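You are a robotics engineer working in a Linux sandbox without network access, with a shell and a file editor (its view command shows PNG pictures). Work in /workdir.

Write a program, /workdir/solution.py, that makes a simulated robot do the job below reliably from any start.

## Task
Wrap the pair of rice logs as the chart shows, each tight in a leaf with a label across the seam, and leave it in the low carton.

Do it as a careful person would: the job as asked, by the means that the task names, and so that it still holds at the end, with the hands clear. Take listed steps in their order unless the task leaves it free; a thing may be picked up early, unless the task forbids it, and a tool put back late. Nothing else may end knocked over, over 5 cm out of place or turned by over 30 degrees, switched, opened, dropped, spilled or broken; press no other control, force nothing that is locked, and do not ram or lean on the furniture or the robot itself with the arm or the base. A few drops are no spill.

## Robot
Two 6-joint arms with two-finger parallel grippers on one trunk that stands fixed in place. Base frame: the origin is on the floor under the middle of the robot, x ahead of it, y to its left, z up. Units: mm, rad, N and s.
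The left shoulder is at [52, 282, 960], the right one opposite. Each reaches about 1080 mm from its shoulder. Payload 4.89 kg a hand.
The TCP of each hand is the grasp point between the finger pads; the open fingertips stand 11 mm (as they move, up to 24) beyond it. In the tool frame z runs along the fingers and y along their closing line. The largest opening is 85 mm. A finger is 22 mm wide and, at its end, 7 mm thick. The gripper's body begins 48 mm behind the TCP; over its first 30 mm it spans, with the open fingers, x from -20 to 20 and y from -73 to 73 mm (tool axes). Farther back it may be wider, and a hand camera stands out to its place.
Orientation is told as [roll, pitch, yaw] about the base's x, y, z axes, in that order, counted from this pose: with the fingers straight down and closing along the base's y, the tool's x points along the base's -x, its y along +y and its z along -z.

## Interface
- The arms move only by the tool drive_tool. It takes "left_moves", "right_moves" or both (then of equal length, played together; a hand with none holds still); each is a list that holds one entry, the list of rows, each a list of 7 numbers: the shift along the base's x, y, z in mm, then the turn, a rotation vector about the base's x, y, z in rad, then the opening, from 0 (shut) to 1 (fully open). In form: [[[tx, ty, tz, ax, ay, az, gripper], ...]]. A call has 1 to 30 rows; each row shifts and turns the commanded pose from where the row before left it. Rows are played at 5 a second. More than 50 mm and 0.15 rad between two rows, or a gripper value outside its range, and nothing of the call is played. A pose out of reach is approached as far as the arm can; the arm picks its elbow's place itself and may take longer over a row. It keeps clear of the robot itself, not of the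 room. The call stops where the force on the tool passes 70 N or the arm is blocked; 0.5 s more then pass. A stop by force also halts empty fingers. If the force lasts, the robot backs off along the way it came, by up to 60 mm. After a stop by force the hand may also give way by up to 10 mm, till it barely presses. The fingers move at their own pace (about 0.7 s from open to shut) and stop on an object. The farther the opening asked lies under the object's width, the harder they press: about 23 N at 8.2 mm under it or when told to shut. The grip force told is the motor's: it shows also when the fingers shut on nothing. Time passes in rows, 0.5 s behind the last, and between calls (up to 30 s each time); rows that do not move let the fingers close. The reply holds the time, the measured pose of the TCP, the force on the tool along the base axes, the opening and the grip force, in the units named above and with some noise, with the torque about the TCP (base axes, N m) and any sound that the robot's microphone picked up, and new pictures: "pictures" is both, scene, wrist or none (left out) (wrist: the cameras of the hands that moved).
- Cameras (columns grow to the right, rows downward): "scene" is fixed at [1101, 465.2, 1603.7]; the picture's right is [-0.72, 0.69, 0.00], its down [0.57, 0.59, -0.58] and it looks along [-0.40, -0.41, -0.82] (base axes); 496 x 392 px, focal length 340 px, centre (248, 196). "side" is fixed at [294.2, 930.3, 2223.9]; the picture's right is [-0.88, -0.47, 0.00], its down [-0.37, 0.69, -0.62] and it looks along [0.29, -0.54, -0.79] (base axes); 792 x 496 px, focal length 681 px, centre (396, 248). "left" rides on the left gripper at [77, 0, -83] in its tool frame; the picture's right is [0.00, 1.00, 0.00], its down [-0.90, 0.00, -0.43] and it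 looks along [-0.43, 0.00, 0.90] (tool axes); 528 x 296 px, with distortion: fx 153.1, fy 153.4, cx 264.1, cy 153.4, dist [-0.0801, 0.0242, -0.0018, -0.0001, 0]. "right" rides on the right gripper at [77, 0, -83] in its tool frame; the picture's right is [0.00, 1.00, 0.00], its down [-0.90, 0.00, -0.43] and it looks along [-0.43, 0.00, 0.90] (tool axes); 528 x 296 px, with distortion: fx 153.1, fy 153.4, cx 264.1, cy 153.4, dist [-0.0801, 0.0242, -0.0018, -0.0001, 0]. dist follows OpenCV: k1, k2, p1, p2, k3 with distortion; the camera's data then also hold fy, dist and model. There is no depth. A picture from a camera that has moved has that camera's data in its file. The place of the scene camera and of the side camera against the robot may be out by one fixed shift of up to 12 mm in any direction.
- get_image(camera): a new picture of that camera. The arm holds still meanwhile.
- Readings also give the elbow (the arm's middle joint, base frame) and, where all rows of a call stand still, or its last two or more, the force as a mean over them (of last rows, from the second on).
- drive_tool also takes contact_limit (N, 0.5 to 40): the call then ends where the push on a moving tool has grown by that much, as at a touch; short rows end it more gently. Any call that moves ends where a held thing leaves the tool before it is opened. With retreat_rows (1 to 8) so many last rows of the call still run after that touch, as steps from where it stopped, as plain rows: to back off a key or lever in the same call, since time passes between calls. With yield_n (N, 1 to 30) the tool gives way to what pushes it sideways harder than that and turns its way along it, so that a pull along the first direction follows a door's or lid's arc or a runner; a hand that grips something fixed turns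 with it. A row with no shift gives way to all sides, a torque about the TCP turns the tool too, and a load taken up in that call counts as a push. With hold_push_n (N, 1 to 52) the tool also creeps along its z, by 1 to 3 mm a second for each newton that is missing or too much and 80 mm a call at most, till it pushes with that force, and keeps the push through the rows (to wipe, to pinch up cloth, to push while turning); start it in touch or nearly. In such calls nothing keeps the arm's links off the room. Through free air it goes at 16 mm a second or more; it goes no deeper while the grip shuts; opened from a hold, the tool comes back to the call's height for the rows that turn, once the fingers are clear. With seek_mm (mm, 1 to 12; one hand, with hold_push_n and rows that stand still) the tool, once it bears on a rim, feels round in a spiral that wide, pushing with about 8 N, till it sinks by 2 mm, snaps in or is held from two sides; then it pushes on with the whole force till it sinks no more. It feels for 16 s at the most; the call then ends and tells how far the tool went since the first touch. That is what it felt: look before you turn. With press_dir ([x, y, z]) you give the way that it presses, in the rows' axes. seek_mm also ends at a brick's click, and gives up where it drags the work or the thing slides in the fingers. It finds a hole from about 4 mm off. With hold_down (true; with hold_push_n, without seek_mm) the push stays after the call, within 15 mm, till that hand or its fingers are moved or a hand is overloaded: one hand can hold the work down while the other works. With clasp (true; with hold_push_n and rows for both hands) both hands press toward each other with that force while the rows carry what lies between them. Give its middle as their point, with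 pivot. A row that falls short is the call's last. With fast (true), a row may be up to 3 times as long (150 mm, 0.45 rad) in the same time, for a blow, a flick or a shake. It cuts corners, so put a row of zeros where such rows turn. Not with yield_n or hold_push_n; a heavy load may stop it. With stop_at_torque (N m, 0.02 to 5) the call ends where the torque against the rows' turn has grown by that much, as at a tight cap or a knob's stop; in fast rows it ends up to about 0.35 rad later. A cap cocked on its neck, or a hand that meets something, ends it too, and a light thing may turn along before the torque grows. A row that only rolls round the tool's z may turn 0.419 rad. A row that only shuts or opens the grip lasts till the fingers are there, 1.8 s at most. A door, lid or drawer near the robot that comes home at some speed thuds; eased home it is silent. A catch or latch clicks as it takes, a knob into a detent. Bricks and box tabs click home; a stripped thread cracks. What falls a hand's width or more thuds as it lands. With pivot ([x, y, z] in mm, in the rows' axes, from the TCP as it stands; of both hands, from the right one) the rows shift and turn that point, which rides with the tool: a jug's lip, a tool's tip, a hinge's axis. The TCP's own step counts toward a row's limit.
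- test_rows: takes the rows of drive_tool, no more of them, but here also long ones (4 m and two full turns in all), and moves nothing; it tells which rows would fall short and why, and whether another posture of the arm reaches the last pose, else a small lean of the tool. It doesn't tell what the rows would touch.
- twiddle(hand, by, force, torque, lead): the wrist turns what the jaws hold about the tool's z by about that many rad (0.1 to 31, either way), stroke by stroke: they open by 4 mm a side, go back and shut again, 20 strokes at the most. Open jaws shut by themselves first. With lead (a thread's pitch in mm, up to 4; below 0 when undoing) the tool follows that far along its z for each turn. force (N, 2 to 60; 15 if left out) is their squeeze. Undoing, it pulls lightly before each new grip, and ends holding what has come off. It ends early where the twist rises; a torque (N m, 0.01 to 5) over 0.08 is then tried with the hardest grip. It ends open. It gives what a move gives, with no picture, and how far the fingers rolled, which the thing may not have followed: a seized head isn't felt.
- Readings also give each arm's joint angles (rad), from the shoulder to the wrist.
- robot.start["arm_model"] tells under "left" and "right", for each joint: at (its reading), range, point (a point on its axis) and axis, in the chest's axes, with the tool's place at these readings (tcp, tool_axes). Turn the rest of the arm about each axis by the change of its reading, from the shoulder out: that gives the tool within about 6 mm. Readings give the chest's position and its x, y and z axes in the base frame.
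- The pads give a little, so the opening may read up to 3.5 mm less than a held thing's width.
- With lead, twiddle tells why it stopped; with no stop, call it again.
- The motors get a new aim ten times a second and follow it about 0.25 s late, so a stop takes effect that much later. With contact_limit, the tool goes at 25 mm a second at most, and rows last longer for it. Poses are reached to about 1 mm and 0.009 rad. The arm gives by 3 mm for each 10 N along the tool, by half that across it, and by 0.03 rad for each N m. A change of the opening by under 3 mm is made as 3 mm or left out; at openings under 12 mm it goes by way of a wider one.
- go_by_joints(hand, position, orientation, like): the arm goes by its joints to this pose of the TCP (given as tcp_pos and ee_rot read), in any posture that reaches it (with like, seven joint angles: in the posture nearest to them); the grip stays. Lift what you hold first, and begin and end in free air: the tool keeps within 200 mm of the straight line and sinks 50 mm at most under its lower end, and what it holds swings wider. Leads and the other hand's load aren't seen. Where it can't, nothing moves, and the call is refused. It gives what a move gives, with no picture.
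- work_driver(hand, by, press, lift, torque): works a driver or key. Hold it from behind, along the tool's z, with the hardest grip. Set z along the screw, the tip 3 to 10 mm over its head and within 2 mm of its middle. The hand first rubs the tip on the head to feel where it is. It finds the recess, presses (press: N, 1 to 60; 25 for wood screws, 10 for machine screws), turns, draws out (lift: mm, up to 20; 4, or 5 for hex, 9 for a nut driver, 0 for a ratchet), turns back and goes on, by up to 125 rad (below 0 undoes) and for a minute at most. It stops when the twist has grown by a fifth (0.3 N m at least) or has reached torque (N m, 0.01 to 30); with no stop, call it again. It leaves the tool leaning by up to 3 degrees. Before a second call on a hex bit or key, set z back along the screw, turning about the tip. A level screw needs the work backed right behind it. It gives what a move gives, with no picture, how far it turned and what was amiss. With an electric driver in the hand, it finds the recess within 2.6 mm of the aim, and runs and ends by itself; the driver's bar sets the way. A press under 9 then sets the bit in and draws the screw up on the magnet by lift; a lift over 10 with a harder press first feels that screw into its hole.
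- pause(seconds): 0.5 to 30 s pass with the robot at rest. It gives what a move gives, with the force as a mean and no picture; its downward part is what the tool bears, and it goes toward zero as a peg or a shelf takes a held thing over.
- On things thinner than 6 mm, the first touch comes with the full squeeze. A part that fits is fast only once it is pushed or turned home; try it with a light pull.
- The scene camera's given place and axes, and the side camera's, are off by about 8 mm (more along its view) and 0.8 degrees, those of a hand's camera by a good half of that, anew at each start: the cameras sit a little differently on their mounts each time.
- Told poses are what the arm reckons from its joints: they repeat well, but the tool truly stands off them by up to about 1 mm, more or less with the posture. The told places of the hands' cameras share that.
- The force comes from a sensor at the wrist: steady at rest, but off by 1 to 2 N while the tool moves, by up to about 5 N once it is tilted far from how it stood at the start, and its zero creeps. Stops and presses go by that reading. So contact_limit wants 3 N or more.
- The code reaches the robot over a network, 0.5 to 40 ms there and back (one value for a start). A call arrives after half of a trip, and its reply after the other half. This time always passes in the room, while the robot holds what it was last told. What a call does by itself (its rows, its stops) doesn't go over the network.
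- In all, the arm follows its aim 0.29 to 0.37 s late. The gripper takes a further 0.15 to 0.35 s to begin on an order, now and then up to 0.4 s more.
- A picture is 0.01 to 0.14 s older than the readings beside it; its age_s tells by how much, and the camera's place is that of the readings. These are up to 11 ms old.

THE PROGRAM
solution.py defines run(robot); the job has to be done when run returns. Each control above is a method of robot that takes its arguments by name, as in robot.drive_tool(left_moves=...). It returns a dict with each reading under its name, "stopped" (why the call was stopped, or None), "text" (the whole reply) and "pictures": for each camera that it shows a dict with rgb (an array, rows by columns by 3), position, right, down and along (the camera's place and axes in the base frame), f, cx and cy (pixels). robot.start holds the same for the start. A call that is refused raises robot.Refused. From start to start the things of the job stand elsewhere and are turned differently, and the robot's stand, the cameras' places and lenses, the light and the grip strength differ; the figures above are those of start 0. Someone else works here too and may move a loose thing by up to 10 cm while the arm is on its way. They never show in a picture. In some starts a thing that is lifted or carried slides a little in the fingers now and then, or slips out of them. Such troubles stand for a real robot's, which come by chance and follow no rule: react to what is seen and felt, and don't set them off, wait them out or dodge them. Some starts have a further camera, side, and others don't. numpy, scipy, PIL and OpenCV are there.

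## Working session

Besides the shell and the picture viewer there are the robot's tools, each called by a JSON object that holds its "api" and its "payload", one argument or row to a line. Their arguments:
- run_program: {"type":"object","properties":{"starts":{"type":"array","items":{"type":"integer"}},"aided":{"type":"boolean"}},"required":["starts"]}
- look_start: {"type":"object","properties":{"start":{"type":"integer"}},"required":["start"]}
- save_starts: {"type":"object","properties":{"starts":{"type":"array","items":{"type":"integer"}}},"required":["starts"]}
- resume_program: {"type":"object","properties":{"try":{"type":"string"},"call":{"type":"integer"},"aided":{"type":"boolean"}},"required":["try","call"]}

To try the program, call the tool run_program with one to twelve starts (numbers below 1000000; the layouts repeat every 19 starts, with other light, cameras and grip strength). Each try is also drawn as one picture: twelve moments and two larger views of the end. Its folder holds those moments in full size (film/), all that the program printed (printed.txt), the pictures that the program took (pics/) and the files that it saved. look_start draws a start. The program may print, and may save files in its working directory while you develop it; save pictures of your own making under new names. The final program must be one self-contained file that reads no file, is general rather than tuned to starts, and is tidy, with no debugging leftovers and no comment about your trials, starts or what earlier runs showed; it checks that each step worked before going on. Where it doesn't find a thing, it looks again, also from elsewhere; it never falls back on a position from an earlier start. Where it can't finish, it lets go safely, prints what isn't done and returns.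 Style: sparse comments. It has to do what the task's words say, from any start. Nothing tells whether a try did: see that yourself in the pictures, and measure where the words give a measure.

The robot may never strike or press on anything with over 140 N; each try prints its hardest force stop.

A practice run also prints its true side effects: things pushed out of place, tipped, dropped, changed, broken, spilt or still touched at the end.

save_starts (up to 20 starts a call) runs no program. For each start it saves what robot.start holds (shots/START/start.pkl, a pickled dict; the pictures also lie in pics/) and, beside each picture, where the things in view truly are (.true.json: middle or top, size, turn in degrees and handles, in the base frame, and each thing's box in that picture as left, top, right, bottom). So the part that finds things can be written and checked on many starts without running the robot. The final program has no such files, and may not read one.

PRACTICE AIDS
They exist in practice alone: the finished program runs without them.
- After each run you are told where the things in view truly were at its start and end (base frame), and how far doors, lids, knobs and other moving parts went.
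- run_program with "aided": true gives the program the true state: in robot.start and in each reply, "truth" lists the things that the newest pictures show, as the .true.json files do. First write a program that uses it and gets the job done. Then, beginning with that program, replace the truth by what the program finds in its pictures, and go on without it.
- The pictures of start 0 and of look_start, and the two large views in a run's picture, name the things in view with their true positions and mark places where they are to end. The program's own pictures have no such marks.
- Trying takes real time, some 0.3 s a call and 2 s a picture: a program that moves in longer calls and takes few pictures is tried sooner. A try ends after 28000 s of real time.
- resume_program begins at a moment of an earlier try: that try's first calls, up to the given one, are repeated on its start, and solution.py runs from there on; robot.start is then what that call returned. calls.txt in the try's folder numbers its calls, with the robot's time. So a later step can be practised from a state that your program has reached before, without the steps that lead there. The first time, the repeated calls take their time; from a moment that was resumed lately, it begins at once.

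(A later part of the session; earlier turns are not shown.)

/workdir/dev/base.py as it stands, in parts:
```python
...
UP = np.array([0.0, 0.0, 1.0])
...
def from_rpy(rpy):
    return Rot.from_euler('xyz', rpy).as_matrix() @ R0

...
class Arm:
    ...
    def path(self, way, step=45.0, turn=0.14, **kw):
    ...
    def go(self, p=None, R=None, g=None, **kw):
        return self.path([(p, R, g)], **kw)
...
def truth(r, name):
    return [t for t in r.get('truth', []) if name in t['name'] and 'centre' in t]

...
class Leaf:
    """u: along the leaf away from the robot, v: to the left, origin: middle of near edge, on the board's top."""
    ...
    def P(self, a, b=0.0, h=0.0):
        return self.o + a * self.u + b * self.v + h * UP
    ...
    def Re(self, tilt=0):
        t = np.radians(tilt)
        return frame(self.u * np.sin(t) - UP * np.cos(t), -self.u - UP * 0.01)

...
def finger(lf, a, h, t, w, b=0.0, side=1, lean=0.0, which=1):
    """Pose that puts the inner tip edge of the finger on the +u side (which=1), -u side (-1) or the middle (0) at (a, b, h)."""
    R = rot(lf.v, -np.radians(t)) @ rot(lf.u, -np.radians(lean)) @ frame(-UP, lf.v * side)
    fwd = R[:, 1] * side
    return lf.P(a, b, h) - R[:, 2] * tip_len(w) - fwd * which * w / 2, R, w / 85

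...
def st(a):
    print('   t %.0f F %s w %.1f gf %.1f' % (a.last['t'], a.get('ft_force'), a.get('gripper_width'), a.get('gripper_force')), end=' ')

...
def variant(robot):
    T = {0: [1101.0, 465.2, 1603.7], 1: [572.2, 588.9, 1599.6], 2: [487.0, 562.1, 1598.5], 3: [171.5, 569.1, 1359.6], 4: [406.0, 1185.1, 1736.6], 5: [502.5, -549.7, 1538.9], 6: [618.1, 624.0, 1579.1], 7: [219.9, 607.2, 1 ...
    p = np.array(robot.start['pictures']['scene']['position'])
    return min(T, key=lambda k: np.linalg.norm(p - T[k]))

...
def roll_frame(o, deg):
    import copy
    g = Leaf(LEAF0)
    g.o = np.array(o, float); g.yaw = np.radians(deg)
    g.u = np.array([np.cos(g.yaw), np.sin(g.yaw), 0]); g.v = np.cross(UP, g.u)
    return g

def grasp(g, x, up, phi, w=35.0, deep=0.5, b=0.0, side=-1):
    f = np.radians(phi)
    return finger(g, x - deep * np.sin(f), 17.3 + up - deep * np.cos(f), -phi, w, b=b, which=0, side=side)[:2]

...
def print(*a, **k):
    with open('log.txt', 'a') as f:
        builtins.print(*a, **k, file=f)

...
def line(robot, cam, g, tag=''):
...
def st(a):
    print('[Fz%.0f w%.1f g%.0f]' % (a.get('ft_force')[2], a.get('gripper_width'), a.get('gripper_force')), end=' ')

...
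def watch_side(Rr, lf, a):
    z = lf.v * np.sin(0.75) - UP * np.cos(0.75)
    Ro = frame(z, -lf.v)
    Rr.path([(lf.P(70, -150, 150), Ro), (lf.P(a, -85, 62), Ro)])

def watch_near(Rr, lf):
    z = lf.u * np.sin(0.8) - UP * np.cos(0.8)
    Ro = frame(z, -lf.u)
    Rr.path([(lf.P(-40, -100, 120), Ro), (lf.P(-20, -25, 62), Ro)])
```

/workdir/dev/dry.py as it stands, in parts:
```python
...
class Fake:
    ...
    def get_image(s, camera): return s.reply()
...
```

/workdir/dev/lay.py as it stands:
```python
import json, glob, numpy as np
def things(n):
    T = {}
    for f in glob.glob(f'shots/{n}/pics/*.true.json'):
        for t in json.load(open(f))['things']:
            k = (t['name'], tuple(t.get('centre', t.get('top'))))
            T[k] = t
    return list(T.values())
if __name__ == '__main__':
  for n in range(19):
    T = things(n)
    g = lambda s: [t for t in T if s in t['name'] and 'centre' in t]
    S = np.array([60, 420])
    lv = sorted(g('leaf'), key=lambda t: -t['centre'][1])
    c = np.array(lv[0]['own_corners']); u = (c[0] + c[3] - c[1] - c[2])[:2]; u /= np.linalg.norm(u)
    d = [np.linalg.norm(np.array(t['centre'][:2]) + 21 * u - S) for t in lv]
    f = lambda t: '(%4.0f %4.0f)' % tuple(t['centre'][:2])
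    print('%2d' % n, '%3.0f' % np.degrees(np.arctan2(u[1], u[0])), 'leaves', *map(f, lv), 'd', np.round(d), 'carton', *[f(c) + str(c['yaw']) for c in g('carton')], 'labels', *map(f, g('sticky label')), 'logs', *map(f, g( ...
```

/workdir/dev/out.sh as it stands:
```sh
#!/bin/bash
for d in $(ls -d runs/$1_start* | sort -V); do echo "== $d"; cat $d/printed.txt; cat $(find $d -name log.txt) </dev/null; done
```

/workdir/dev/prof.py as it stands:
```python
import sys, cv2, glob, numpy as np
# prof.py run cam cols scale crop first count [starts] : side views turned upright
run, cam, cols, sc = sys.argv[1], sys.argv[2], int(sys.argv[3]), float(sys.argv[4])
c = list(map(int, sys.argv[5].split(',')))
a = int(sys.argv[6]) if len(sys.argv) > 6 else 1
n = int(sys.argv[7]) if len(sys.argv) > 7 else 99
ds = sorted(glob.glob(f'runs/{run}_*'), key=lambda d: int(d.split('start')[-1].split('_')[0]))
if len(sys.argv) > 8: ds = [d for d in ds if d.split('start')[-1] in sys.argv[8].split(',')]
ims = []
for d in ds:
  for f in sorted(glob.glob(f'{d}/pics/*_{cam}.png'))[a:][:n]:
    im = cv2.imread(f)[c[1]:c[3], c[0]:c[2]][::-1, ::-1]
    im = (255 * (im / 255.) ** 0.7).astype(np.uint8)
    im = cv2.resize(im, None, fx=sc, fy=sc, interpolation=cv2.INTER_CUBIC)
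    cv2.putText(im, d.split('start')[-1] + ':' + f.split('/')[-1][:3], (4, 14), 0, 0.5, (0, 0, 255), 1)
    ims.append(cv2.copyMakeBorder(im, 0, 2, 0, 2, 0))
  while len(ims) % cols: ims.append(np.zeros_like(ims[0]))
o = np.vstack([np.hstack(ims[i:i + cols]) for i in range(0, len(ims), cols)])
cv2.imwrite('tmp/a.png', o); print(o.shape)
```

```bash
cd /workdir; dev/out.sh 017; python3 dev/prof.py 017 right 10 1.25 185,95,335,195 1 10
```

```text
== runs/017_start0
s 110 t 38 deep 3
[Fz1 w56.4 g4] [Fz0 w56.4 g4] over      in(23/24 h48 b1) out(55/56 h0 b0) top 49 log(1 0 h17) box 33
tilted    in(41/42 h23 b0) out(55/56 h0 b0) top 35 log(1 0 h17) box 33
upright   in(25/26 h1 b0) out(55/56 h0 b0) top 35 log(1 0 h17) box 33
[Fz1 w34.6 g5] gripped   in(21/22 h1 b0) out(55/56 h0 b0) top 35 log(-0 0 h17) box 33
air       in(106/104 h92 b2) out(107/105 h30 b-4) top 126 log(85 1 h108) box 33
laid      in(29/28 h26 b3) out(60/57 h0 b-4) top 66 log(14 0 h47) box 40
swung     in(-0/-3 h6 b2) out(34/31 h0 b-6) top 53 log(-0 0 h33) box 48
down      in(-6/-8 h1 b2) out(34/31 h0 b-5) top 38 log(-6 -0 h18) box 46
[Fz4 w35.6 g6] drawn     in(-22/-23 h1 b2) out(28/28 h0 b-3) top 37 log(-22 -0 h18) box 46
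[Fz1 w36.0 g7] pivoted   in(-21/-23 h2 b2) out(24/24 h0 b-2) top 41 log(-18 -0 h22) box 47
free      in(8/10 h53 b-2) out(23/24 h0 b-2) top 54 log(-30 -1 h17) box 33
== runs/017_start19
s 116 t 38 deep 3
[Fz0 w54.5 g0] [Fz-0 w54.5 g0] over      in(18/18 h47 b0) out(58/58 h0 b-1) top 48
tilted    in(43/44 h26 b1) out(66/66 h0 b-1) top 33
upright   in(47/48 h2 b-0) out(66/66 h0 b-1) top 26
[Fz-0 w33.5 g0] gripped   in(44/44 h1 b0) out(66/66 h0 b-1) top 27
air       in(48/-22 h0 b58) out(46/-24 h0 b-107) top 2
laid      in(48/-22 h0 b58) out(46/-24 h0 b-107) top 2
swung     in(48/-22 h0 b58) out(46/-24 h0 b-107) top 2
down      in(48/-22 h0 b58) out(46/-24 h0 b-107) top 2
[Fz0 w33.5 g0] drawn     in(48/-22 h0 b58) out(46/-24 h0 b-107) top 2
[Fz-0 w33.5 g0] pivoted   in(48/-22 h0 b58) out(46/-24 h0 b-107) top 2
free      in(48/-22 h0 b58) out(46/-24 h0 b-107) top 2
== runs/017_start38
s 122 t 38 deep 3
[Fz1 w56.4 g4] [Fz1 w56.4 g4] over      in(27/30 h42 b1) out(43/44 h0 b0) top 43 log(1 0 h17) box 34
tilted    in(33/34 h24 b-1) out(43/44 h0 b0) top 35 log(1 0 h17) box 33
upright   in(22/24 h2 b-1) out(43/44 h0 b0) top 35 log(1 0 h17) box 33
[Fz0 w34.8 g5] gripped   in(17/20 h2 b-1) out(43/45 h0 b1) top 35 log(-0 0 h17) box 34
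air       in(106/105 h92 b-1) out(106/106 h38 b-4) top 126 log(86 -0 h108) box 34
laid      in(33/30 h28 b0) out(52/51 h0 b-3) top 65 log(16 1 h47) box 39
swung     in(4/0 h7 b-1) out(28/29 h0 b-4) top 53 log(1 -1 h33) box 47
down      in(-3/-4 h0 b-1) out(27/27 h0 b-4) top 38 log(-5 -0 h18) box 45
[Fz2 w35.6 g6] drawn     in(-17/-18 h0 b-1) out(26/27 h0 b-3) top 38 log(-20 -0 h18) box 45
[Fz-2 w36.0 g7] pivoted   in(-19/-20 h2 b-0) out(21/22 h0 b-2) top 42 log(-17 0 h21) box 47
free      in(2/6 h62 b-2) out(22/22 h0 b-2) top 65 log(-28 0 h17) box 33
== runs/017_start76
s 110 t 30 deep 2
[Fz-0 w54.5 g0] [Fz-0 w54.5 g0] over      in(2/2 h46 b1) out(66/67 h0 b0) top 47
tilted    in(38/39 h20 b0) out(66/68 h0 b0) top 20
upright   in(41/42 h12 b1) out(66/67 h0 b0) top 18
[Fz0 w32.8 g0] gripped   in(41/42 h10 b1) out(66/67 h0 b0) top 17
air       in(46/-23 h-0 b60) out(47/-22 h0 b-99) top 8
laid      in(46/-23 h-0 b60) out(47/-22 h0 b-99) top 8
swung     in(46/-23 h-0 b60) out(47/-22 h0 b-99) top 8
down      in(47/-23 h0 b63) out(48/-22 h0 b-98) top 11
[Fz-0 w32.8 g0] drawn     in(45/-25 h0 b62) out(48/-22 h0 b-97) top 12
[Fz-2 w32.8 g0] pivoted   in(45/-25 h0 b62) out(47/-22 h0 b-97) top 13
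free      in(47/-23 h-1 b63) out(55/-15 h0 b-99) top 7
== runs/017_start95
s 116 t 30 deep 2
[Fz1 w56.2 g6] [Fz0 w56.2 g6] over      in(26/28 h46 b1) out(49/50 h0 b0) top 47 log(1 1 h17) box 33
tilted    in(34/33 h22 b-2) out(49/50 h0 b0) top 35 log(1 1 h17) box 33
upright   in(24/27 h6 b-2) out(49/50 h0 b0) top 37 log(1 1 h17) box 33
[Fz-0 w34.7 g7] gripped   in(18/21 h5 b-2) out(49/50 h0 b0) top 35 log(1 1 h17) box 34
air       in(106/106 h96 b-2) out(98/98 h26 b-4) top 125 log(86 -1 h107) box 34
laid      in(33/32 h30 b-2) out(60/57 h0 b-5) top 66 log(16 -0 h47) box 39
swung     in(7/4 h8 b-2) out(38/36 h0 b-6) top 55 log(2 -0 h32) box 47
down      in(-2/-0 h0 b-3) out(38/35 h0 b-6) top 39 log(-5 -1 h18) box 46
[Fz4 w35.5 g10] drawn     in(-16/-16 h0 b-2) out(34/31 h0 b-6) top 39 log(-20 -1 h18) box 45
[Fz1 w35.9 g12] pivoted   in(-17/-17 h2 b-2) out(29/28 h0 b-4) top 43 log(-17 -1 h21) box 46
free      in(1/7 h56 b-1) out(28/29 h0 b-4) top 58 log(-29 -2 h17) box 33
== runs/017_start114
s 122 t 30 deep 2
[Fz-0 w56.0 g4] [Fz0 w56.0 g4] over      in(26/28 h42 b0) out(43/44 h0 b0) top 42 log(1 -1 h17) box 33
tilted    in(31/31 h20 b-0) out(43/44 h0 b0) top 36 log(1 -1 h17) box 33
upright   in(21/24 h7 b-0) out(43/44 h0 b0) top 37 log(1 -1 h17) box 33
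[Fz2 w34.8 g6] gripped   in(17/19 h6 b-0) out(43/44 h0 b0) top 35 log(-1 -1 h17) box 33
air       in(105/106 h96 b1) out(104/102 h27 b-3) top 126 log(86 -1 h107) box 33
laid      in(33/32 h30 b2) out(60/57 h0 b-4) top 66 log(16 -0 h47) box 39
swung     in(6/4 h8 b1) out(38/37 h0 b-4) top 53 log(1 -1 h32) box 47
down      in(-0/-1 h0 b0) out(37/36 h0 b-3) top 39 log(-5 -1 h18) box 46
[Fz1 w35.6 g9] drawn     in(-15/-16 h1 b1) out(31/30 h0 b-2) top 39 log(-20 -1 h18) box 45
[Fz-2 w36.0 g10] pivoted   in(-16/-17 h1 b1) out(27/27 h0 b-3) top 42 log(-18 -1 h20) box 47
free      in(3/3 h62 b-2) out(27/27 h0 b-3) top 63 log(-29 -2 h17) box 33
(762, 1900, 3)
```

View /workdir/tmp/a.png

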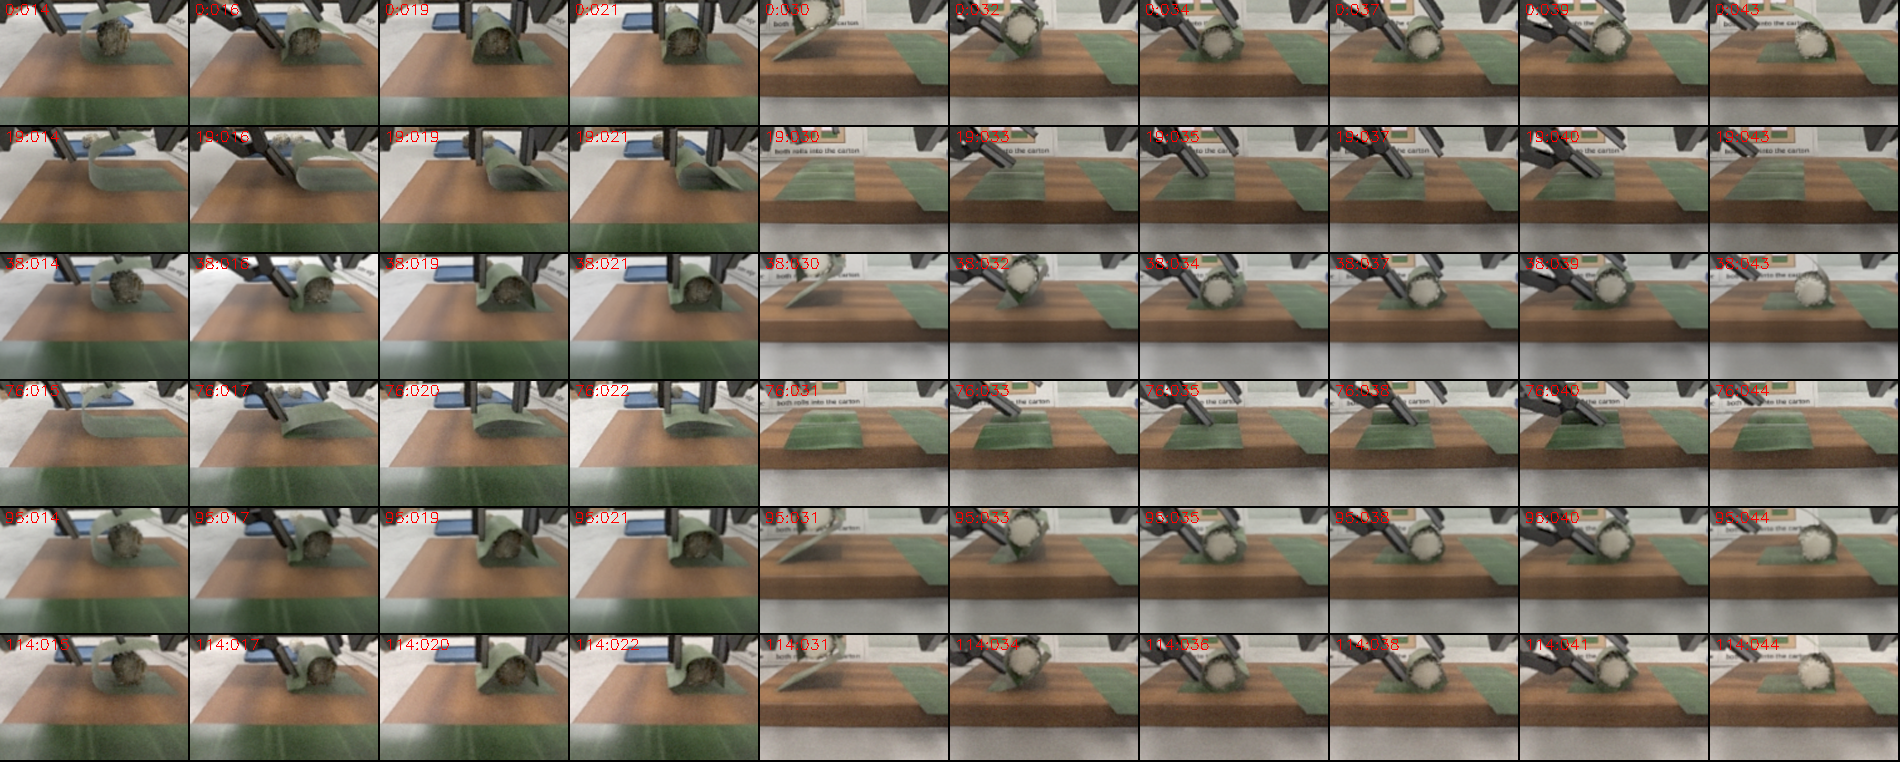

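```bash
cd /workdir; cat >> dev/base.py <<'E'

def place(L, xy, lf, s):
    R = from_rpy([0, 0, np.radians(2)])
    L.path([(L.p + 40 * UP, None), ([*xy, 870], R, 70/85), ([*xy, 830], R)])
    t = min(truth(L.robot.get_image(camera=L.name), 'log'), key=lambda t: np.linalg.norm(np.array(t['centre'][:2]) - xy))
    xy = t['centre'][:2]; R = from_rpy([0, 0, np.radians((t['yaw'] + 90) % 180 - 90)])
    L.path([([*xy, 810], R), ([*xy, 790], R), ([*xy, 769], R), (None, None)])
    L.go(g=54 / 85); st(L)
    L.path([([*xy, 800], R), ([*xy, 830], R), (lf.P(s + 1, 0, 60), lf.Re()), (lf.P(s + 1, 0, 35), None), (lf.P(s + 1, 0, 28), None), (lf.P(s + 1, 0, 25.5), None)]); st(L)
    L.go(g=70/85)
    L.go(lf.P(s, 0, 100), step=30)
E
cat > dev/e16.py <<'E'
def run(robot):
    k = variant(robot)
    s = {0: 106, 1: 112, 2: 118, 4: 106, 5: 112, 6: 118}[k]
    deep = (0.5, 2.5)[k // 3 > 0]
    print('s', s, 'deep', deep)
    L, Rr = Arm(robot, 'left'), Arm(robot, 'right')
    lf = Leaf(max(truth(robot.start, 'leaf'), key=lambda t: t['centre'][1]))
    place(L, (785, 368), lf, s)
    watch_side(Rr, lf, 80)
    g = roll_frame(lf.P(s), np.degrees(lf.yaw))
    f = lambda *a: finger(lf, *a, side=1)
    L.path([f(-30, 40, 45, 0)])
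    L.path([f(-15, -12, 45, 0), f(3, -13, 45, 0), f(12, 3, 45, 0), f(28, 24, 40, 0), f(s - 55, 38, 25, 0)], step=12)
    W = 66
    L.path([f(s - 50, 39, 22, 20), f(s - 40, 40, 20, 43), f(s - 30, 40, 18, W), f(s - 10, 39, 18, W)], step=10)
    line(robot, 'right', g, 'over')
    L.path([f(s + 6, 37, 17, W), f(s + 13, 34.5, 15, W), f(s + 19.5, 27, 9, W), f(s + 21, 20, 3, W), f(s + 21, 17 - deep, 0, W)], step=6, turn=0.08)
    line(robot, 'right', g, 'down')
    L.path([f(s + 21 - (W - w) / 20, 17 - deep, 0, w) for w in np.linspace(W, 39, 7)[1:]])
    line(robot, 'right', g, 'narrow')
    L.go(g=33 / 85); st(L)
    line(robot, 'right', g, 'gripped')
    g = roll_frame(lf.P(75, -12), np.degrees(lf.yaw) + 90)
    G = lambda *a: grasp(g, *a, deep=deep, side=1)
    Rr.go(Rr.p - 60 * lf.v + 30 * UP)
    L.path([(L.p + 30 * UP + 10 * lf.u, None), (L.p + 90 * UP + 10 * lf.u, None)], step=15)
    L.path([G(85, 90, 0)], turn=0.149)
    watch_near(Rr, lf)
    line(robot, 'left', g, 'air')
    L.path([G(*w) for w in ((85, 72, 0), (62, 66, 0), (44, 58, 0), (27, 44, 3), (15, 30, 15))], step=8, turn=0.1)
    line(robot, 'right', g, 'laid')
    L.path([G(*w) for w in ((6, 20, 35), (0, 15, 52))], step=8, turn=0.1)
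    line(robot, 'right', g, 'swung')
    low = 36 + (3 - deep) * 2.7
    L.path([G(-2, 8, 50), G(-4, 3.5, 45), G(-6, -0.5, low)], step=2)
    line(robot, 'right', g, 'down')
    L.path([G(-22, -0.5, low)], step=3); st(L)
    line(robot, 'right', g, 'drawn')
    L.go(g=42 / 85)
    line(robot, 'right', g, 'opened')
    p = L.p + 3 * UP
    q = p + 14 * g.u + 7 * UP
    L.path([(p + g.u, None), (q, None), (q - 25 * L.R[:, 2], None)], step=6)
    line(robot, 'right', g, 'free')
E
cat dev/base.py dev/e16.py > solution.py; sed -i 's/r\[.truth.\] = \[\]/r["truth"] = s.start["truth"]/' dev/dry.py; python3 dev/dry.py 0; rm -f log.txt
```

```text
(no output)
```

{"api": "run_program", "payload": {
  "starts": [0,19,38,76,95,114],
  "aided": true
}}

```text
start 0: the program ran to its end; ended at 51 s after 35 calls; force stops 0; side effects: none; picture: runs/018_start0/film.png
truly, at the start (base frame, mm): low carton top [732.0, -216.0, 744.0], turned -65.0 degrees; long banana leaf middle [794.0, 118.0, 765.0], its own corners [[879.0, 146.0, 765.0], [714.0, 159.0, 765.0], [709.0, 89.0, 765.0], [874.0, 77.0, 765.0]], 100% lying open; long banana leaf middle [785.0, -2.0, 765.0], its own corners [[870.0, 27.0, 765.0], [705.0, 39.0, 765.0], [700.0, -30.0, 765.0], [865.0, -43.0, 765.0]], 100% lying open; sticky rice log middle [785.0, 368.0, 760.0], turned 2.0 degrees; sticky rice log middle [855.0, 371.0, 760.0], turned 2.0 degrees; sticky label middle [892.0, -253.0, 834.0], its own corners [[871.0, -263.0, 858.0], [896.0, -276.0, 858.0], [913.0, -243.0, 809.0], [888.0, -230.0, 809.0]], 73% lying open; sticky label middle [941.0, -277.0, 834.0], its own corners [[920.0, -288.0, 858.0], [945.0, -300.0, 858.0], [961.0, -267.0, 809.0], [936.0, -254.0, 809.0]],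 70% lying open; small blue tray middle [820.0, 370.0, 745.0], turned -88.0 degrees; wrapping board middle [817.0, 56.0, 752.0], turned -94.0 degrees; low carton middle [732.0, -216.0, 760.0], turned -65.0 degrees; wrapping chart middle [1075.0, 243.0, 873.0], turned -90.0 degrees
truly, at the end (base frame, mm): low carton top [732.0, -216.0, 744.0], turned -65.0 degrees; long banana leaf middle [785.0, 56.0, 774.0], its own corners [[757.0, 140.0, 765.0], [743.0, -19.0, 796.0], [812.0, -23.0, 801.0], [827.0, 134.0, 765.0]], 100% lying open; long banana leaf middle [785.0, -2.0, 765.0], its own corners [[870.0, 27.0, 765.0], [705.0, 39.0, 765.0], [700.0, -30.0, 765.0], [865.0, -43.0, 765.0]], 100% lying open; sticky rice log middle [786.0, 90.0, 782.0], turned 85.0 degrees; sticky rice log middle [855.0, 371.0, 760.0], turned 2.0 degrees; sticky label middle [892.0, -253.0, 834.0], its own corners [[871.0, -263.0, 858.0], [896.0, -276.0, 858.0], [913.0, -243.0, 809.0], [888.0, -230.0, 809.0]], 73% lying open; sticky label middle [941.0, -277.0, 834.0], its own corners [[920.0, -288.0, 858.0], [945.0, -300.0, 858.0], [961.0, -267.0, 809.0], [936.0, -254.0, 809.0]], 70% lying open; wrapping board middle [817.0, 56.0, 752.0], turned -94.0 degrees; small blue tray middle [820.0, 370.0, 745.0], turned -88.0 degrees; wrapping chart middle [1075.0, 243.0, 873.0], turned -90.0 degrees; low carton middle [732.0, -216.0, 760.0], turned -65.0 degrees; label holder middle [947.0, -204.0, 791.0], turned -27.0 degrees

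start 19: the program ran to its end; ended at 53 s after 35 calls; force stops 0; side effects: none; picture: runs/018_start19/film.png
truly, at the start (base frame, mm): low carton top [732.0, -216.0, 744.0], turned -65.0 degrees; long banana leaf middle [794.0, 118.0, 765.0], its own corners [[879.0, 146.0, 765.0], [714.0, 159.0, 765.0], [709.0, 89.0, 765.0], [874.0, 77.0, 765.0]], 100% lying open; long banana leaf middle [785.0, -2.0, 765.0], its own corners [[870.0, 27.0, 765.0], [705.0, 39.0, 765.0], [700.0, -30.0, 765.0], [865.0, -43.0, 765.0]], 100% lying open; sticky rice log middle [785.0, 368.0, 760.0], turned 2.0 degrees; sticky rice log middle [855.0, 371.0, 760.0], turned 2.0 degrees; sticky label middle [892.0, -253.0, 834.0], its own corners [[871.0, -263.0, 858.0], [896.0, -276.0, 858.0], [913.0, -243.0, 809.0], [888.0, -230.0, 809.0]], 73% lying open; sticky label middle [941.0, -277.0, 834.0], its own corners [[920.0, -288.0, 858.0], [945.0, -300.0, 858.0], [961.0, -267.0, 809.0], [936.0, -254.0, 809.0]], 70% lying open; low carton middle [732.0, -216.0, 760.0], turned -65.0 degrees; small blue tray middle [820.0, 370.0, 745.0], turned -88.0 degrees; wrapping board middle [817.0, 56.0, 752.0], turned -94.0 degrees; label holder middle [947.0, -204.0, 791.0], turned -27.0 degrees
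truly, at the end (base frame, mm): low carton top [732.0, -216.0, 744.0], turned -65.0 degrees; long banana leaf middle [785.0, 93.0, 778.0], its own corners [[753.0, 132.0, 765.0], [749.0, 94.0, 766.0], [818.0, 87.0, 766.0], [823.0, 127.0, 765.0]], 43% lying open; long banana leaf middle [785.0, -2.0, 765.0], its own corners [[870.0, 27.0, 765.0], [705.0, 39.0, 765.0], [700.0, -30.0, 765.0], [865.0, -43.0, 765.0]], 100% lying open; sticky rice log middle [784.0, 89.0, 782.0], turned 85.0 degrees; sticky rice log middle [855.0, 371.0, 760.0], turned 2.0 degrees; sticky label middle [892.0, -253.0, 834.0], its own corners [[871.0, -263.0, 858.0], [896.0, -276.0, 858.0], [913.0, -243.0, 809.0], [888.0, -230.0, 809.0]], 73% lying open; sticky label middle [941.0, -277.0, 834.0], its own corners [[920.0, -288.0, 858.0], [945.0, -300.0, 858.0], [961.0, -267.0, 809.0], [936.0, -254.0, 809.0]], 70% lying open; wrapping board middle [817.0, 56.0, 752.0], turned -94.0 degrees; small blue tray middle [820.0, 370.0, 745.0], turned -88.0 degrees; wrapping chart middle [1075.0, 243.0, 873.0], turned -90.0 degrees; low carton middle [732.0, -216.0, 760.0], turned -65.0 degrees; label holder middle [947.0, -204.0, 791.0], turned -27.0 degrees

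start 38: the program ran to its end; ended at 52 s after 35 calls; force stops 0; side effects: none; picture: runs/018_start38/film.png
truly, at the start (base frame, mm): low carton top [732.0, -216.0, 744.0], turned -65.0 degrees; long banana leaf middle [794.0, 118.0, 765.0], its own corners [[879.0, 146.0, 765.0], [714.0, 159.0, 765.0], [709.0, 89.0, 765.0], [874.0, 77.0, 765.0]], 100% lying open; long banana leaf middle [785.0, -2.0, 765.0], its own corners [[870.0, 27.0, 765.0], [705.0, 39.0, 765.0], [700.0, -30.0, 765.0], [865.0, -43.0, 765.0]], 100% lying open; sticky rice log middle [785.0, 368.0, 760.0], turned 2.0 degrees; sticky rice log middle [855.0, 371.0, 760.0], turned 2.0 degrees; sticky label middle [892.0, -253.0, 834.0], its own corners [[871.0, -263.0, 858.0], [896.0, -276.0, 858.0], [913.0, -243.0, 809.0], [888.0, -230.0, 809.0]], 73% lying open; sticky label middle [941.0, -277.0, 834.0], its own corners [[920.0, -288.0, 858.0], [945.0, -300.0, 858.0], [961.0, -267.0, 809.0], [936.0, -254.0, 809.0]], 70% lying open; small blue tray middle [820.0, 370.0, 745.0], turned -88.0 degrees; low carton middle [732.0, -216.0, 760.0], turned -65.0 degrees; wrapping board middle [817.0, 56.0, 752.0], turned -94.0 degrees
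truly, at the end (base frame, mm): low carton top [732.0, -216.0, 744.0], turned -65.0 degrees; long banana leaf middle [786.0, 93.0, 778.0], its own corners [[755.0, 130.0, 765.0], [749.0, 94.0, 766.0], [819.0, 88.0, 766.0], [824.0, 124.0, 766.0]], 41% lying open; long banana leaf middle [785.0, -2.0, 765.0], its own corners [[870.0, 27.0, 765.0], [705.0, 39.0, 765.0], [700.0, -30.0, 765.0], [865.0, -43.0, 765.0]], 100% lying open; sticky rice log middle [786.0, 90.0, 782.0], turned 85.0 degrees; sticky rice log middle [855.0, 371.0, 760.0], turned 2.0 degrees; sticky label middle [892.0, -253.0, 834.0], its own corners [[871.0, -263.0, 858.0], [896.0, -276.0, 858.0], [913.0, -243.0, 809.0], [888.0, -230.0, 809.0]], 73% lying open; sticky label middle [941.0, -277.0, 834.0], its own corners [[920.0, -288.0, 858.0], [945.0, -300.0, 858.0], [961.0, -267.0, 809.0], [936.0, -254.0, 809.0]], 70% lying open; wrapping board middle [817.0, 56.0, 752.0], turned -94.0 degrees; small blue tray middle [820.0, 370.0, 745.0], turned -88.0 degrees; wrapping chart middle [1075.0, 243.0, 873.0], turned -90.0 degrees; low carton middle [732.0, -216.0, 760.0], turned -65.0 degrees; label holder middle [947.0, -204.0, 791.0], turned -27.0 degrees

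start 76: the program ran to its end; ended at 57 s after 35 calls; force stops 0; side effects: none; picture: runs/018_start76/film.png
truly, at the start (base frame, mm): low carton top [732.0, -216.0, 744.0], turned -65.0 degrees; long banana leaf middle [794.0, 118.0, 765.0], its own corners [[879.0, 146.0, 765.0], [714.0, 159.0, 765.0], [709.0, 89.0, 765.0], [874.0, 77.0, 765.0]], 100% lying open; long banana leaf middle [785.0, -2.0, 765.0], its own corners [[870.0, 27.0, 765.0], [705.0, 39.0, 765.0], [700.0, -30.0, 765.0], [865.0, -43.0, 765.0]], 100% lying open; sticky rice log middle [785.0, 368.0, 760.0], turned 2.0 degrees; sticky rice log middle [855.0, 371.0, 760.0], turned 2.0 degrees; sticky label middle [892.0, -253.0, 834.0], its own corners [[871.0, -263.0, 858.0], [896.0, -276.0, 858.0], [913.0, -243.0, 809.0], [888.0, -230.0, 809.0]], 73% lying open; sticky label middle [941.0, -277.0, 834.0], its own corners [[920.0, -288.0, 858.0], [945.0, -300.0, 858.0], [961.0, -267.0, 809.0], [936.0, -254.0, 809.0]], 70% lying open; low carton middle [732.0, -216.0, 760.0], turned -65.0 degrees; label holder middle [947.0, -204.0, 791.0], turned -27.0 degrees; wrapping board middle [817.0, 56.0, 752.0], turned -94.0 degrees
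truly, at the end (base frame, mm): low carton top [732.0, -216.0, 744.0], turned -65.0 degrees; long banana leaf middle [786.0, 96.0, 777.0], its own corners [[755.0, 135.0, 765.0], [748.0, 87.0, 766.0], [818.0, 83.0, 766.0], [824.0, 130.0, 765.0]], 41% lying open; long banana leaf middle [785.0, -2.0, 765.0], its own corners [[870.0, 27.0, 765.0], [705.0, 39.0, 765.0], [700.0, -30.0, 765.0], [865.0, -43.0, 765.0]], 100% lying open; sticky rice log middle [785.0, 90.0, 783.0], turned 87.0 degrees; sticky rice log middle [855.0, 371.0, 760.0], turned 2.0 degrees; sticky label middle [892.0, -253.0, 834.0], its own corners [[871.0, -263.0, 858.0], [896.0, -276.0, 858.0], [913.0, -243.0, 809.0], [888.0, -230.0, 809.0]], 73% lying open; sticky label middle [941.0, -277.0, 834.0], its own corners [[920.0, -288.0, 858.0], [945.0, -300.0, 858.0], [961.0, -267.0, 809.0], [936.0, -254.0, 809.0]], 70% lying open; wrapping board middle [817.0, 56.0, 752.0], turned -94.0 degrees; small blue tray middle [820.0, 370.0, 745.0], turned -88.0 degrees; wrapping chart middle [1075.0, 243.0, 873.0], turned -90.0 degrees; low carton middle [732.0, -216.0, 760.0], turned -65.0 degrees; label holder middle [947.0, -204.0, 791.0], turned -27.0 degrees

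start 95: the program ran to its end; ended at 58 s after 35 calls; force stops 0; side effects: none; picture: runs/018_start95/film.png
truly, at the start (base frame, mm): low carton top [732.0, -216.0, 744.0], turned -65.0 degrees; long banana leaf middle [794.0, 118.0, 765.0], its own corners [[879.0, 146.0, 765.0], [714.0, 159.0, 765.0], [709.0, 89.0, 765.0], [874.0, 77.0, 765.0]], 100% lying open; long banana leaf middle [785.0, -2.0, 765.0], its own corners [[870.0, 27.0, 765.0], [705.0, 39.0, 765.0], [700.0, -30.0, 765.0], [865.0, -43.0, 765.0]], 100% lying open; sticky rice log middle [785.0, 368.0, 760.0], turned 2.0 degrees; sticky rice log middle [855.0, 371.0, 760.0], turned 2.0 degrees; sticky label middle [892.0, -253.0, 834.0], its own corners [[871.0, -263.0, 858.0], [896.0, -276.0, 858.0], [913.0, -243.0, 809.0], [888.0, -230.0, 809.0]], 73% lying open; sticky label middle [941.0, -277.0, 834.0], its own corners [[920.0, -288.0, 858.0], [945.0, -300.0, 858.0], [961.0, -267.0, 809.0], [936.0, -254.0, 809.0]], 70% lying open; low carton middle [732.0, -216.0, 760.0], turned -65.0 degrees
truly, at the end (base frame, mm): low carton top [732.0, -216.0, 744.0], turned -65.0 degrees; long banana leaf middle [785.0, 95.0, 777.0], its own corners [[752.0, 134.0, 765.0], [749.0, 91.0, 766.0], [818.0, 85.0, 766.0], [822.0, 130.0, 765.0]], 43% lying open; long banana leaf middle [785.0, -2.0, 765.0], its own corners [[870.0, 27.0, 765.0], [705.0, 39.0, 765.0], [700.0, -30.0, 765.0], [865.0, -43.0, 765.0]], 100% lying open; sticky rice log middle [785.0, 90.0, 783.0], turned 86.0 degrees; sticky rice log middle [855.0, 371.0, 760.0], turned 2.0 degrees; sticky label middle [892.0, -253.0, 834.0], its own corners [[871.0, -263.0, 858.0], [896.0, -276.0, 858.0],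 [913.0, -243.0, 809.0], [888.0, -230.0, 809.0]], 73% lying open; sticky label middle [941.0, -277.0, 834.0], its own corners [[920.0, -288.0, 858.0], [945.0, -300.0, 858.0], [961.0, -267.0, 809.0], [936.0, -254.0, 809.0]], 70% lying open; wrapping board middle [817.0, 56.0, 752.0], turned -94.0 degrees; small blue tray middle [820.0, 370.0, 745.0], turned -88.0 degrees; wrapping chart middle [1075.0, 243.0, 873.0], turned -90.0 degrees; low carton middle [732.0, -216.0, 760.0], turned -65.0 degrees; label holder middle [947.0, -204.0, 791.0], turned -27.0 degrees

start 114: the program ran to its end; ended at 53 s after 35 calls; force stops 0; side effects: none; picture: runs/018_start114/film.png
truly, at the start (base frame, mm): low carton top [732.0, -216.0, 744.0], turned -65.0 degrees; long banana leaf middle [794.0, 118.0, 765.0], its own corners [[879.0, 146.0, 765.0], [714.0, 159.0, 765.0], [709.0, 89.0, 765.0], [874.0, 77.0, 765.0]], 100% lying open; long banana leaf middle [785.0, -2.0, 765.0], its own corners [[870.0, 27.0, 765.0], [705.0, 39.0, 765.0], [700.0, -30.0, 765.0], [865.0, -43.0, 765.0]], 100% lying open; sticky rice log middle [785.0, 368.0, 760.0], turned 2.0 degrees; sticky rice log middle [855.0, 371.0, 760.0], turned 2.0 degrees; sticky label middle [892.0, -253.0, 834.0], its own corners [[871.0, -263.0, 858.0], [896.0, -276.0, 858.0], [913.0, -243.0, 809.0], [888.0, -230.0, 809.0]], 73% lying open; sticky label middle [941.0, -277.0, 834.0], its own corners [[920.0, -288.0, 858.0], [945.0, -300.0, 858.0], [961.0, -267.0, 809.0], [936.0, -254.0, 809.0]], 70% lying open; low carton middle [732.0, -216.0, 760.0], turned -65.0 degrees; wrapping board middle [817.0, 56.0, 752.0], turned -94.0 degrees; label holder middle [947.0, -204.0, 791.0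], turned -27.0 degrees; small blue tray middle [820.0, 370.0, 745.0], turned -88.0 degrees
truly, at the end (base frame, mm): low carton top [732.0, -216.0, 744.0], turned -65.0 degrees; long banana leaf middle [785.0, 94.0, 778.0], its own corners [[751.0, 129.0, 765.0], [749.0, 97.0, 766.0], [818.0, 88.0, 766.0], [821.0, 127.0, 766.0]], 41% lying open; long banana leaf middle [785.0, -2.0, 765.0], its own corners [[870.0, 27.0, 765.0], [705.0, 39.0, 765.0], [700.0, -30.0, 765.0], [865.0, -43.0, 765.0]], 100% lying open; sticky rice log middle [785.0, 90.0, 782.0], turned 85.0 degrees; sticky rice log middle [855.0, 371.0, 760.0], turned 2.0 degrees; sticky label middle [892.0, -253.0, 834.0], its own corners [[871.0, -263.0, 858.0], [896.0, -276.0, 858.0], [913.0, -243.0, 809.0], [888.0, -230.0, 809.0]], 73% lying open; sticky label middle [941.0, -277.0, 834.0], its own corners [[920.0, -288.0, 858.0], [945.0, -300.0, 858.0], [961.0, -267.0, 809.0], [936.0, -254.0, 809.0]], 70% lying open; wrapping board middle [817.0, 56.0, 752.0], turned -94.0 degrees; small blue tray middle [820.0, 370.0, 745.0], turned -88.0 degrees; wrapping chart middle [1075.0, 243.0, 873.0], turned -90.0 degrees; low carton middle [732.0, -216.0, 760.0], turned -65.0 degrees; label holder middle [947.0, -204.0, 791.0], turned -27.0 degrees
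```

```bash
cd /workdir; dev/out.sh 018; python3 dev/prof.py 018 right 10 1.25 185,95,335,195 1 10
```

```text
== runs/018_start0
s 106 deep 0.5
[Fz1 w56.4 g4] [Fz0 w56.4 g4] over      in(24/24 h47 b1) out(59/60 h0 b0) top 48 log(-0 -0 h17) box 34
down      in(25/26 h12 b1) out(59/60 h0 b0) top 37 log(-0 -0 h17) box 34
narrow    in(21/23 h11 b2) out(59/60 h0 b0) top 41 log(-0 -0 h17) box 33
[Fz0 w34.6 g5] gripped   in(19/19 h10 b2) out(59/60 h0 b0) top 41 log(1 0 h17) box 33
air       in(105/106 h102 b1) out(72/70 h15 b-3) top 130 log(86 -1 h108) box 33
laid      in(34/33 h36 b1) out(64/61 h0 b-4) top 72 log(16 -1 h47) box 38
swung     in(9/7 h13 b1) out(44/44 h0 b-3) top 58 log(2 -2 h33) box 47
down      in(6/2 h1 b1) out(44/44 h0 b-4) top 44 log(-5 -2 h18) box 46
[Fz4 w35.6 g7] drawn     in(-8/-13 h1 b1) out(31/31 h0 b-4) top 44 log(-20 -2 h18) box 46
opened    in(-8/-13 h1 b1) out(31/31 h0 b-4) top 36 log(-18 -2 h18) box 47
free      in(-128/-127 h34 b-2) out(31/31 h0 b-4) top 36 log(-16 -2 h17) box 46
== runs/018_start19
s 112 deep 0.5
[Fz2 w56.5 g4] [Fz-1 w56.5 g4] over      in(25/26 h44 b1) out(53/54 h0 b0) top 45 log(1 0 h17) box 33
down      in(25/26 h9 b-1) out(53/54 h0 b0) top 37 log(1 0 h17) box 33
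narrow    in(21/24 h8 b-1) out(53/54 h0 b0) top 42 log(1 0 h17) box 33
[Fz3 w34.8 g6] gripped   in(17/20 h8 b-0) out(53/54 h0 b0) top 43 log(1 0 h17) box 33
air       in(104/104 h98 b1) out(73/70 h22 b-1) top 132 log(85 1 h107) box 33
laid      in(31/31 h33 b1) out(55/55 h0 b-2) top 74 log(15 0 h47) box 39
swung     in(5/4 h11 b1) out(36/36 h0 b-1) top 58 log(1 0 h32) box 47
down      in(-0/-1 h0 b0) out(35/36 h0 b-1) top 44 log(-5 -0 h18) box 46
[Fz4 w35.5 g10] drawn     in(-15/-17 h0 b1) out(23/23 h0 b-1) top 44 log(-21 -0 h18) box 46
opened    in(-15/-16 h0 b1) out(23/23 h0 b-1) top 37 log(-19 -0 h18) box 46
free      in(-15/-17 h1 b1) out(23/23 h0 b-1) top 36 log(-17 0 h17) box 47
== runs/018_start38
s 118 deep 0.5
[Fz2 w56.4 g4] [Fz4 w56.8 g4] over      in(28/30 h40 b1) out(47/47 h0 b-1) top 41 log(1 -2 h17) box 33
down      in(25/27 h8 b-0) out(47/47 h0 b-1) top 38 log(1 -2 h17) box 33
narrow    in(18/20 h7 b-1) out(47/47 h0 b-1) top 44 log(-1 -2 h17) box 33
[Fz0 w34.8 g5] gripped   in(16/18 h6 b-1) out(47/47 h0 b-1) top 44 log(-1 -2 h17) box 33
air       in(104/105 h98 b0) out(74/74 h26 b0) top 135 log(85 -1 h108) box 34
laid      in(32/32 h32 b1) out(48/49 h0 b0) top 76 log(16 -1 h48) box 39
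swung     in(5/4 h10 b-0) out(33/32 h0 b-2) top 59 log(2 -2 h32) box 47
down      in(-0/-1 h0 b0) out(33/34 h0 b-2) top 46 log(-4 -2 h18) box 46
[Fz2 w36.0 g8] drawn     in(-15/-16 h0 b0) out(21/20 h0 b-3) top 46 log(-19 -2 h18) box 46
opened    in(-15/-16 h1 b0) out(21/20 h0 b-3) top 39 log(-20 -2 h18) box 44
free      in(-15/-16 h1 b0) out(21/20 h0 b-3) top 36 log(-16 -2 h17) box 47
== runs/018_start76
s 106 deep 2.5
[Fz2 w56.0 g7] [Fz2 w56.0 g6] over      in(-6/-4 h51 b0) out(59/60 h0 b0) top 52 log(1 0 h17) box 34
down      in(33/32 h2 b1) out(59/60 h0 b0) top 35 log(1 0 h17) box 34
narrow    in(30/31 h3 b1) out(58/58 h0 b-0) top 36 log(-0 -0 h17) box 34
[Fz-0 w34.8 g6] gripped   in(24/26 h1 b1) out(58/58 h0 b-0) top 35 log(-0 -0 h17) box 34
air       in(107/105 h90 b2) out(61/61 h20 b-3) top 126 log(86 -0 h108) box 33
laid      in(31/31 h24 b2) out(55/54 h0 b-4) top 66 log(15 -0 h47) box 39
swung     in(4/-1 h2 b2) out(33/32 h0 b-2) top 54 log(-0 -1 h33) box 47
down      in(-8/-8 h0 b1) out(31/32 h0 b-2) top 38 log(-6 -1 h18) box 45
[Fz2 w35.2 g11] drawn     in(-22/-22 h1 b1) out(26/26 h0 b-2) top 38 log(-21 -1 h18) box 44
opened    in(-22/-21 h1 b1) out(26/26 h0 b-2) top 36 log(-17 -1 h18) box 47
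free      in(-22/-21 h1 b1) out(26/26 h0 b-2) top 36 log(-16 -1 h18) box 47
== runs/018_start95
s 112 deep 2.5
[Fz1 w56.2 g6] [Fz-1 w56.2 g5] over      in(26/28 h46 b2) out(53/54 h0 b0) top 46 log(1 0 h17) box 33
down      in(25/26 h3 b0) out(53/54 h0 b0) top 37 log(1 0 h17) box 33
narrow    in(22/24 h3 b-0) out(53/54 h0 b0) top 40 log(-1 0 h17) box 33
[Fz0 w34.7 g7] gripped   in(17/20 h2 b-0) out(53/54 h0 b0) top 40 log(-0 0 h17) box 33
air       in(104/104 h93 b1) out(80/81 h23 b-1) top 129 log(85 1 h108) box 33
laid      in(30/29 h28 b1) out(55/54 h0 b-2) top 71 log(15 0 h47) box 39
swung     in(2/0 h6 b1) out(35/36 h0 b-1) top 56 log(1 -1 h32) box 48
down      in(-4/-5 h1 b1) out(33/34 h0 b-1) top 43 log(-6 -0 h18) box 46
[Fz5 w35.5 g11] drawn     in(-18/-19 h1 b0) out(25/26 h0 b0) top 43 log(-20 -0 h18) box 46
opened    in(-18/-19 h1 b0) out(25/26 h0 b0) top 36 log(-17 -1 h18) box 46
free      in(-18/-19 h1 b0) out(25/26 h0 b0) top 36 log(-16 -1 h18) box 47
== runs/018_start114
s 118 deep 2.5
[Fz0 w56.0 g5] [Fz-0 w56.0 g5] over      in(28/28 h42 b1) out(47/48 h0 b0) top 42 log(1 -0 h17) box 33
down      in(24/25 h8 b-1) out(47/48 h0 b0) top 38 log(1 -1 h17) box 33
narrow    in(17/19 h7 b-1) out(47/48 h0 b0) top 46 log(-1 -1 h17) box 34
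[Fz0 w34.8 g7] gripped   in(16/18 h6 b-1) out(47/48 h0 b0) top 45 log(-0 -1 h17) box 34
air       in(104/104 h98 b2) out(83/81 h28 b2) top 135 log(85 -0 h108) box 33
laid      in(31/31 h32 b2) out(50/51 h0 b1) top 77 log(15 0 h48) box 39
swung     in(5/4 h10 b1) out(31/34 h0 b1) top 60 log(2 -0 h33) box 47
down      in(1/-1 h1 b1) out(31/33 h0 b1) top 47 log(-5 -1 h18) box 46
[Fz2 w35.6 g9] drawn     in(-13/-16 h1 b1) out(20/23 h0 b1) top 46 log(-20 -1 h18) box 46
opened    in(-12/-16 h1 b1) out(21/23 h0 b1) top 38 log(-19 -1 h18) box 46
free      in(-12/-16 h1 b1) out(20/23 h0 b1) top 36 log(-16 -1 h17) box 47
(762, 1900, 3)
```

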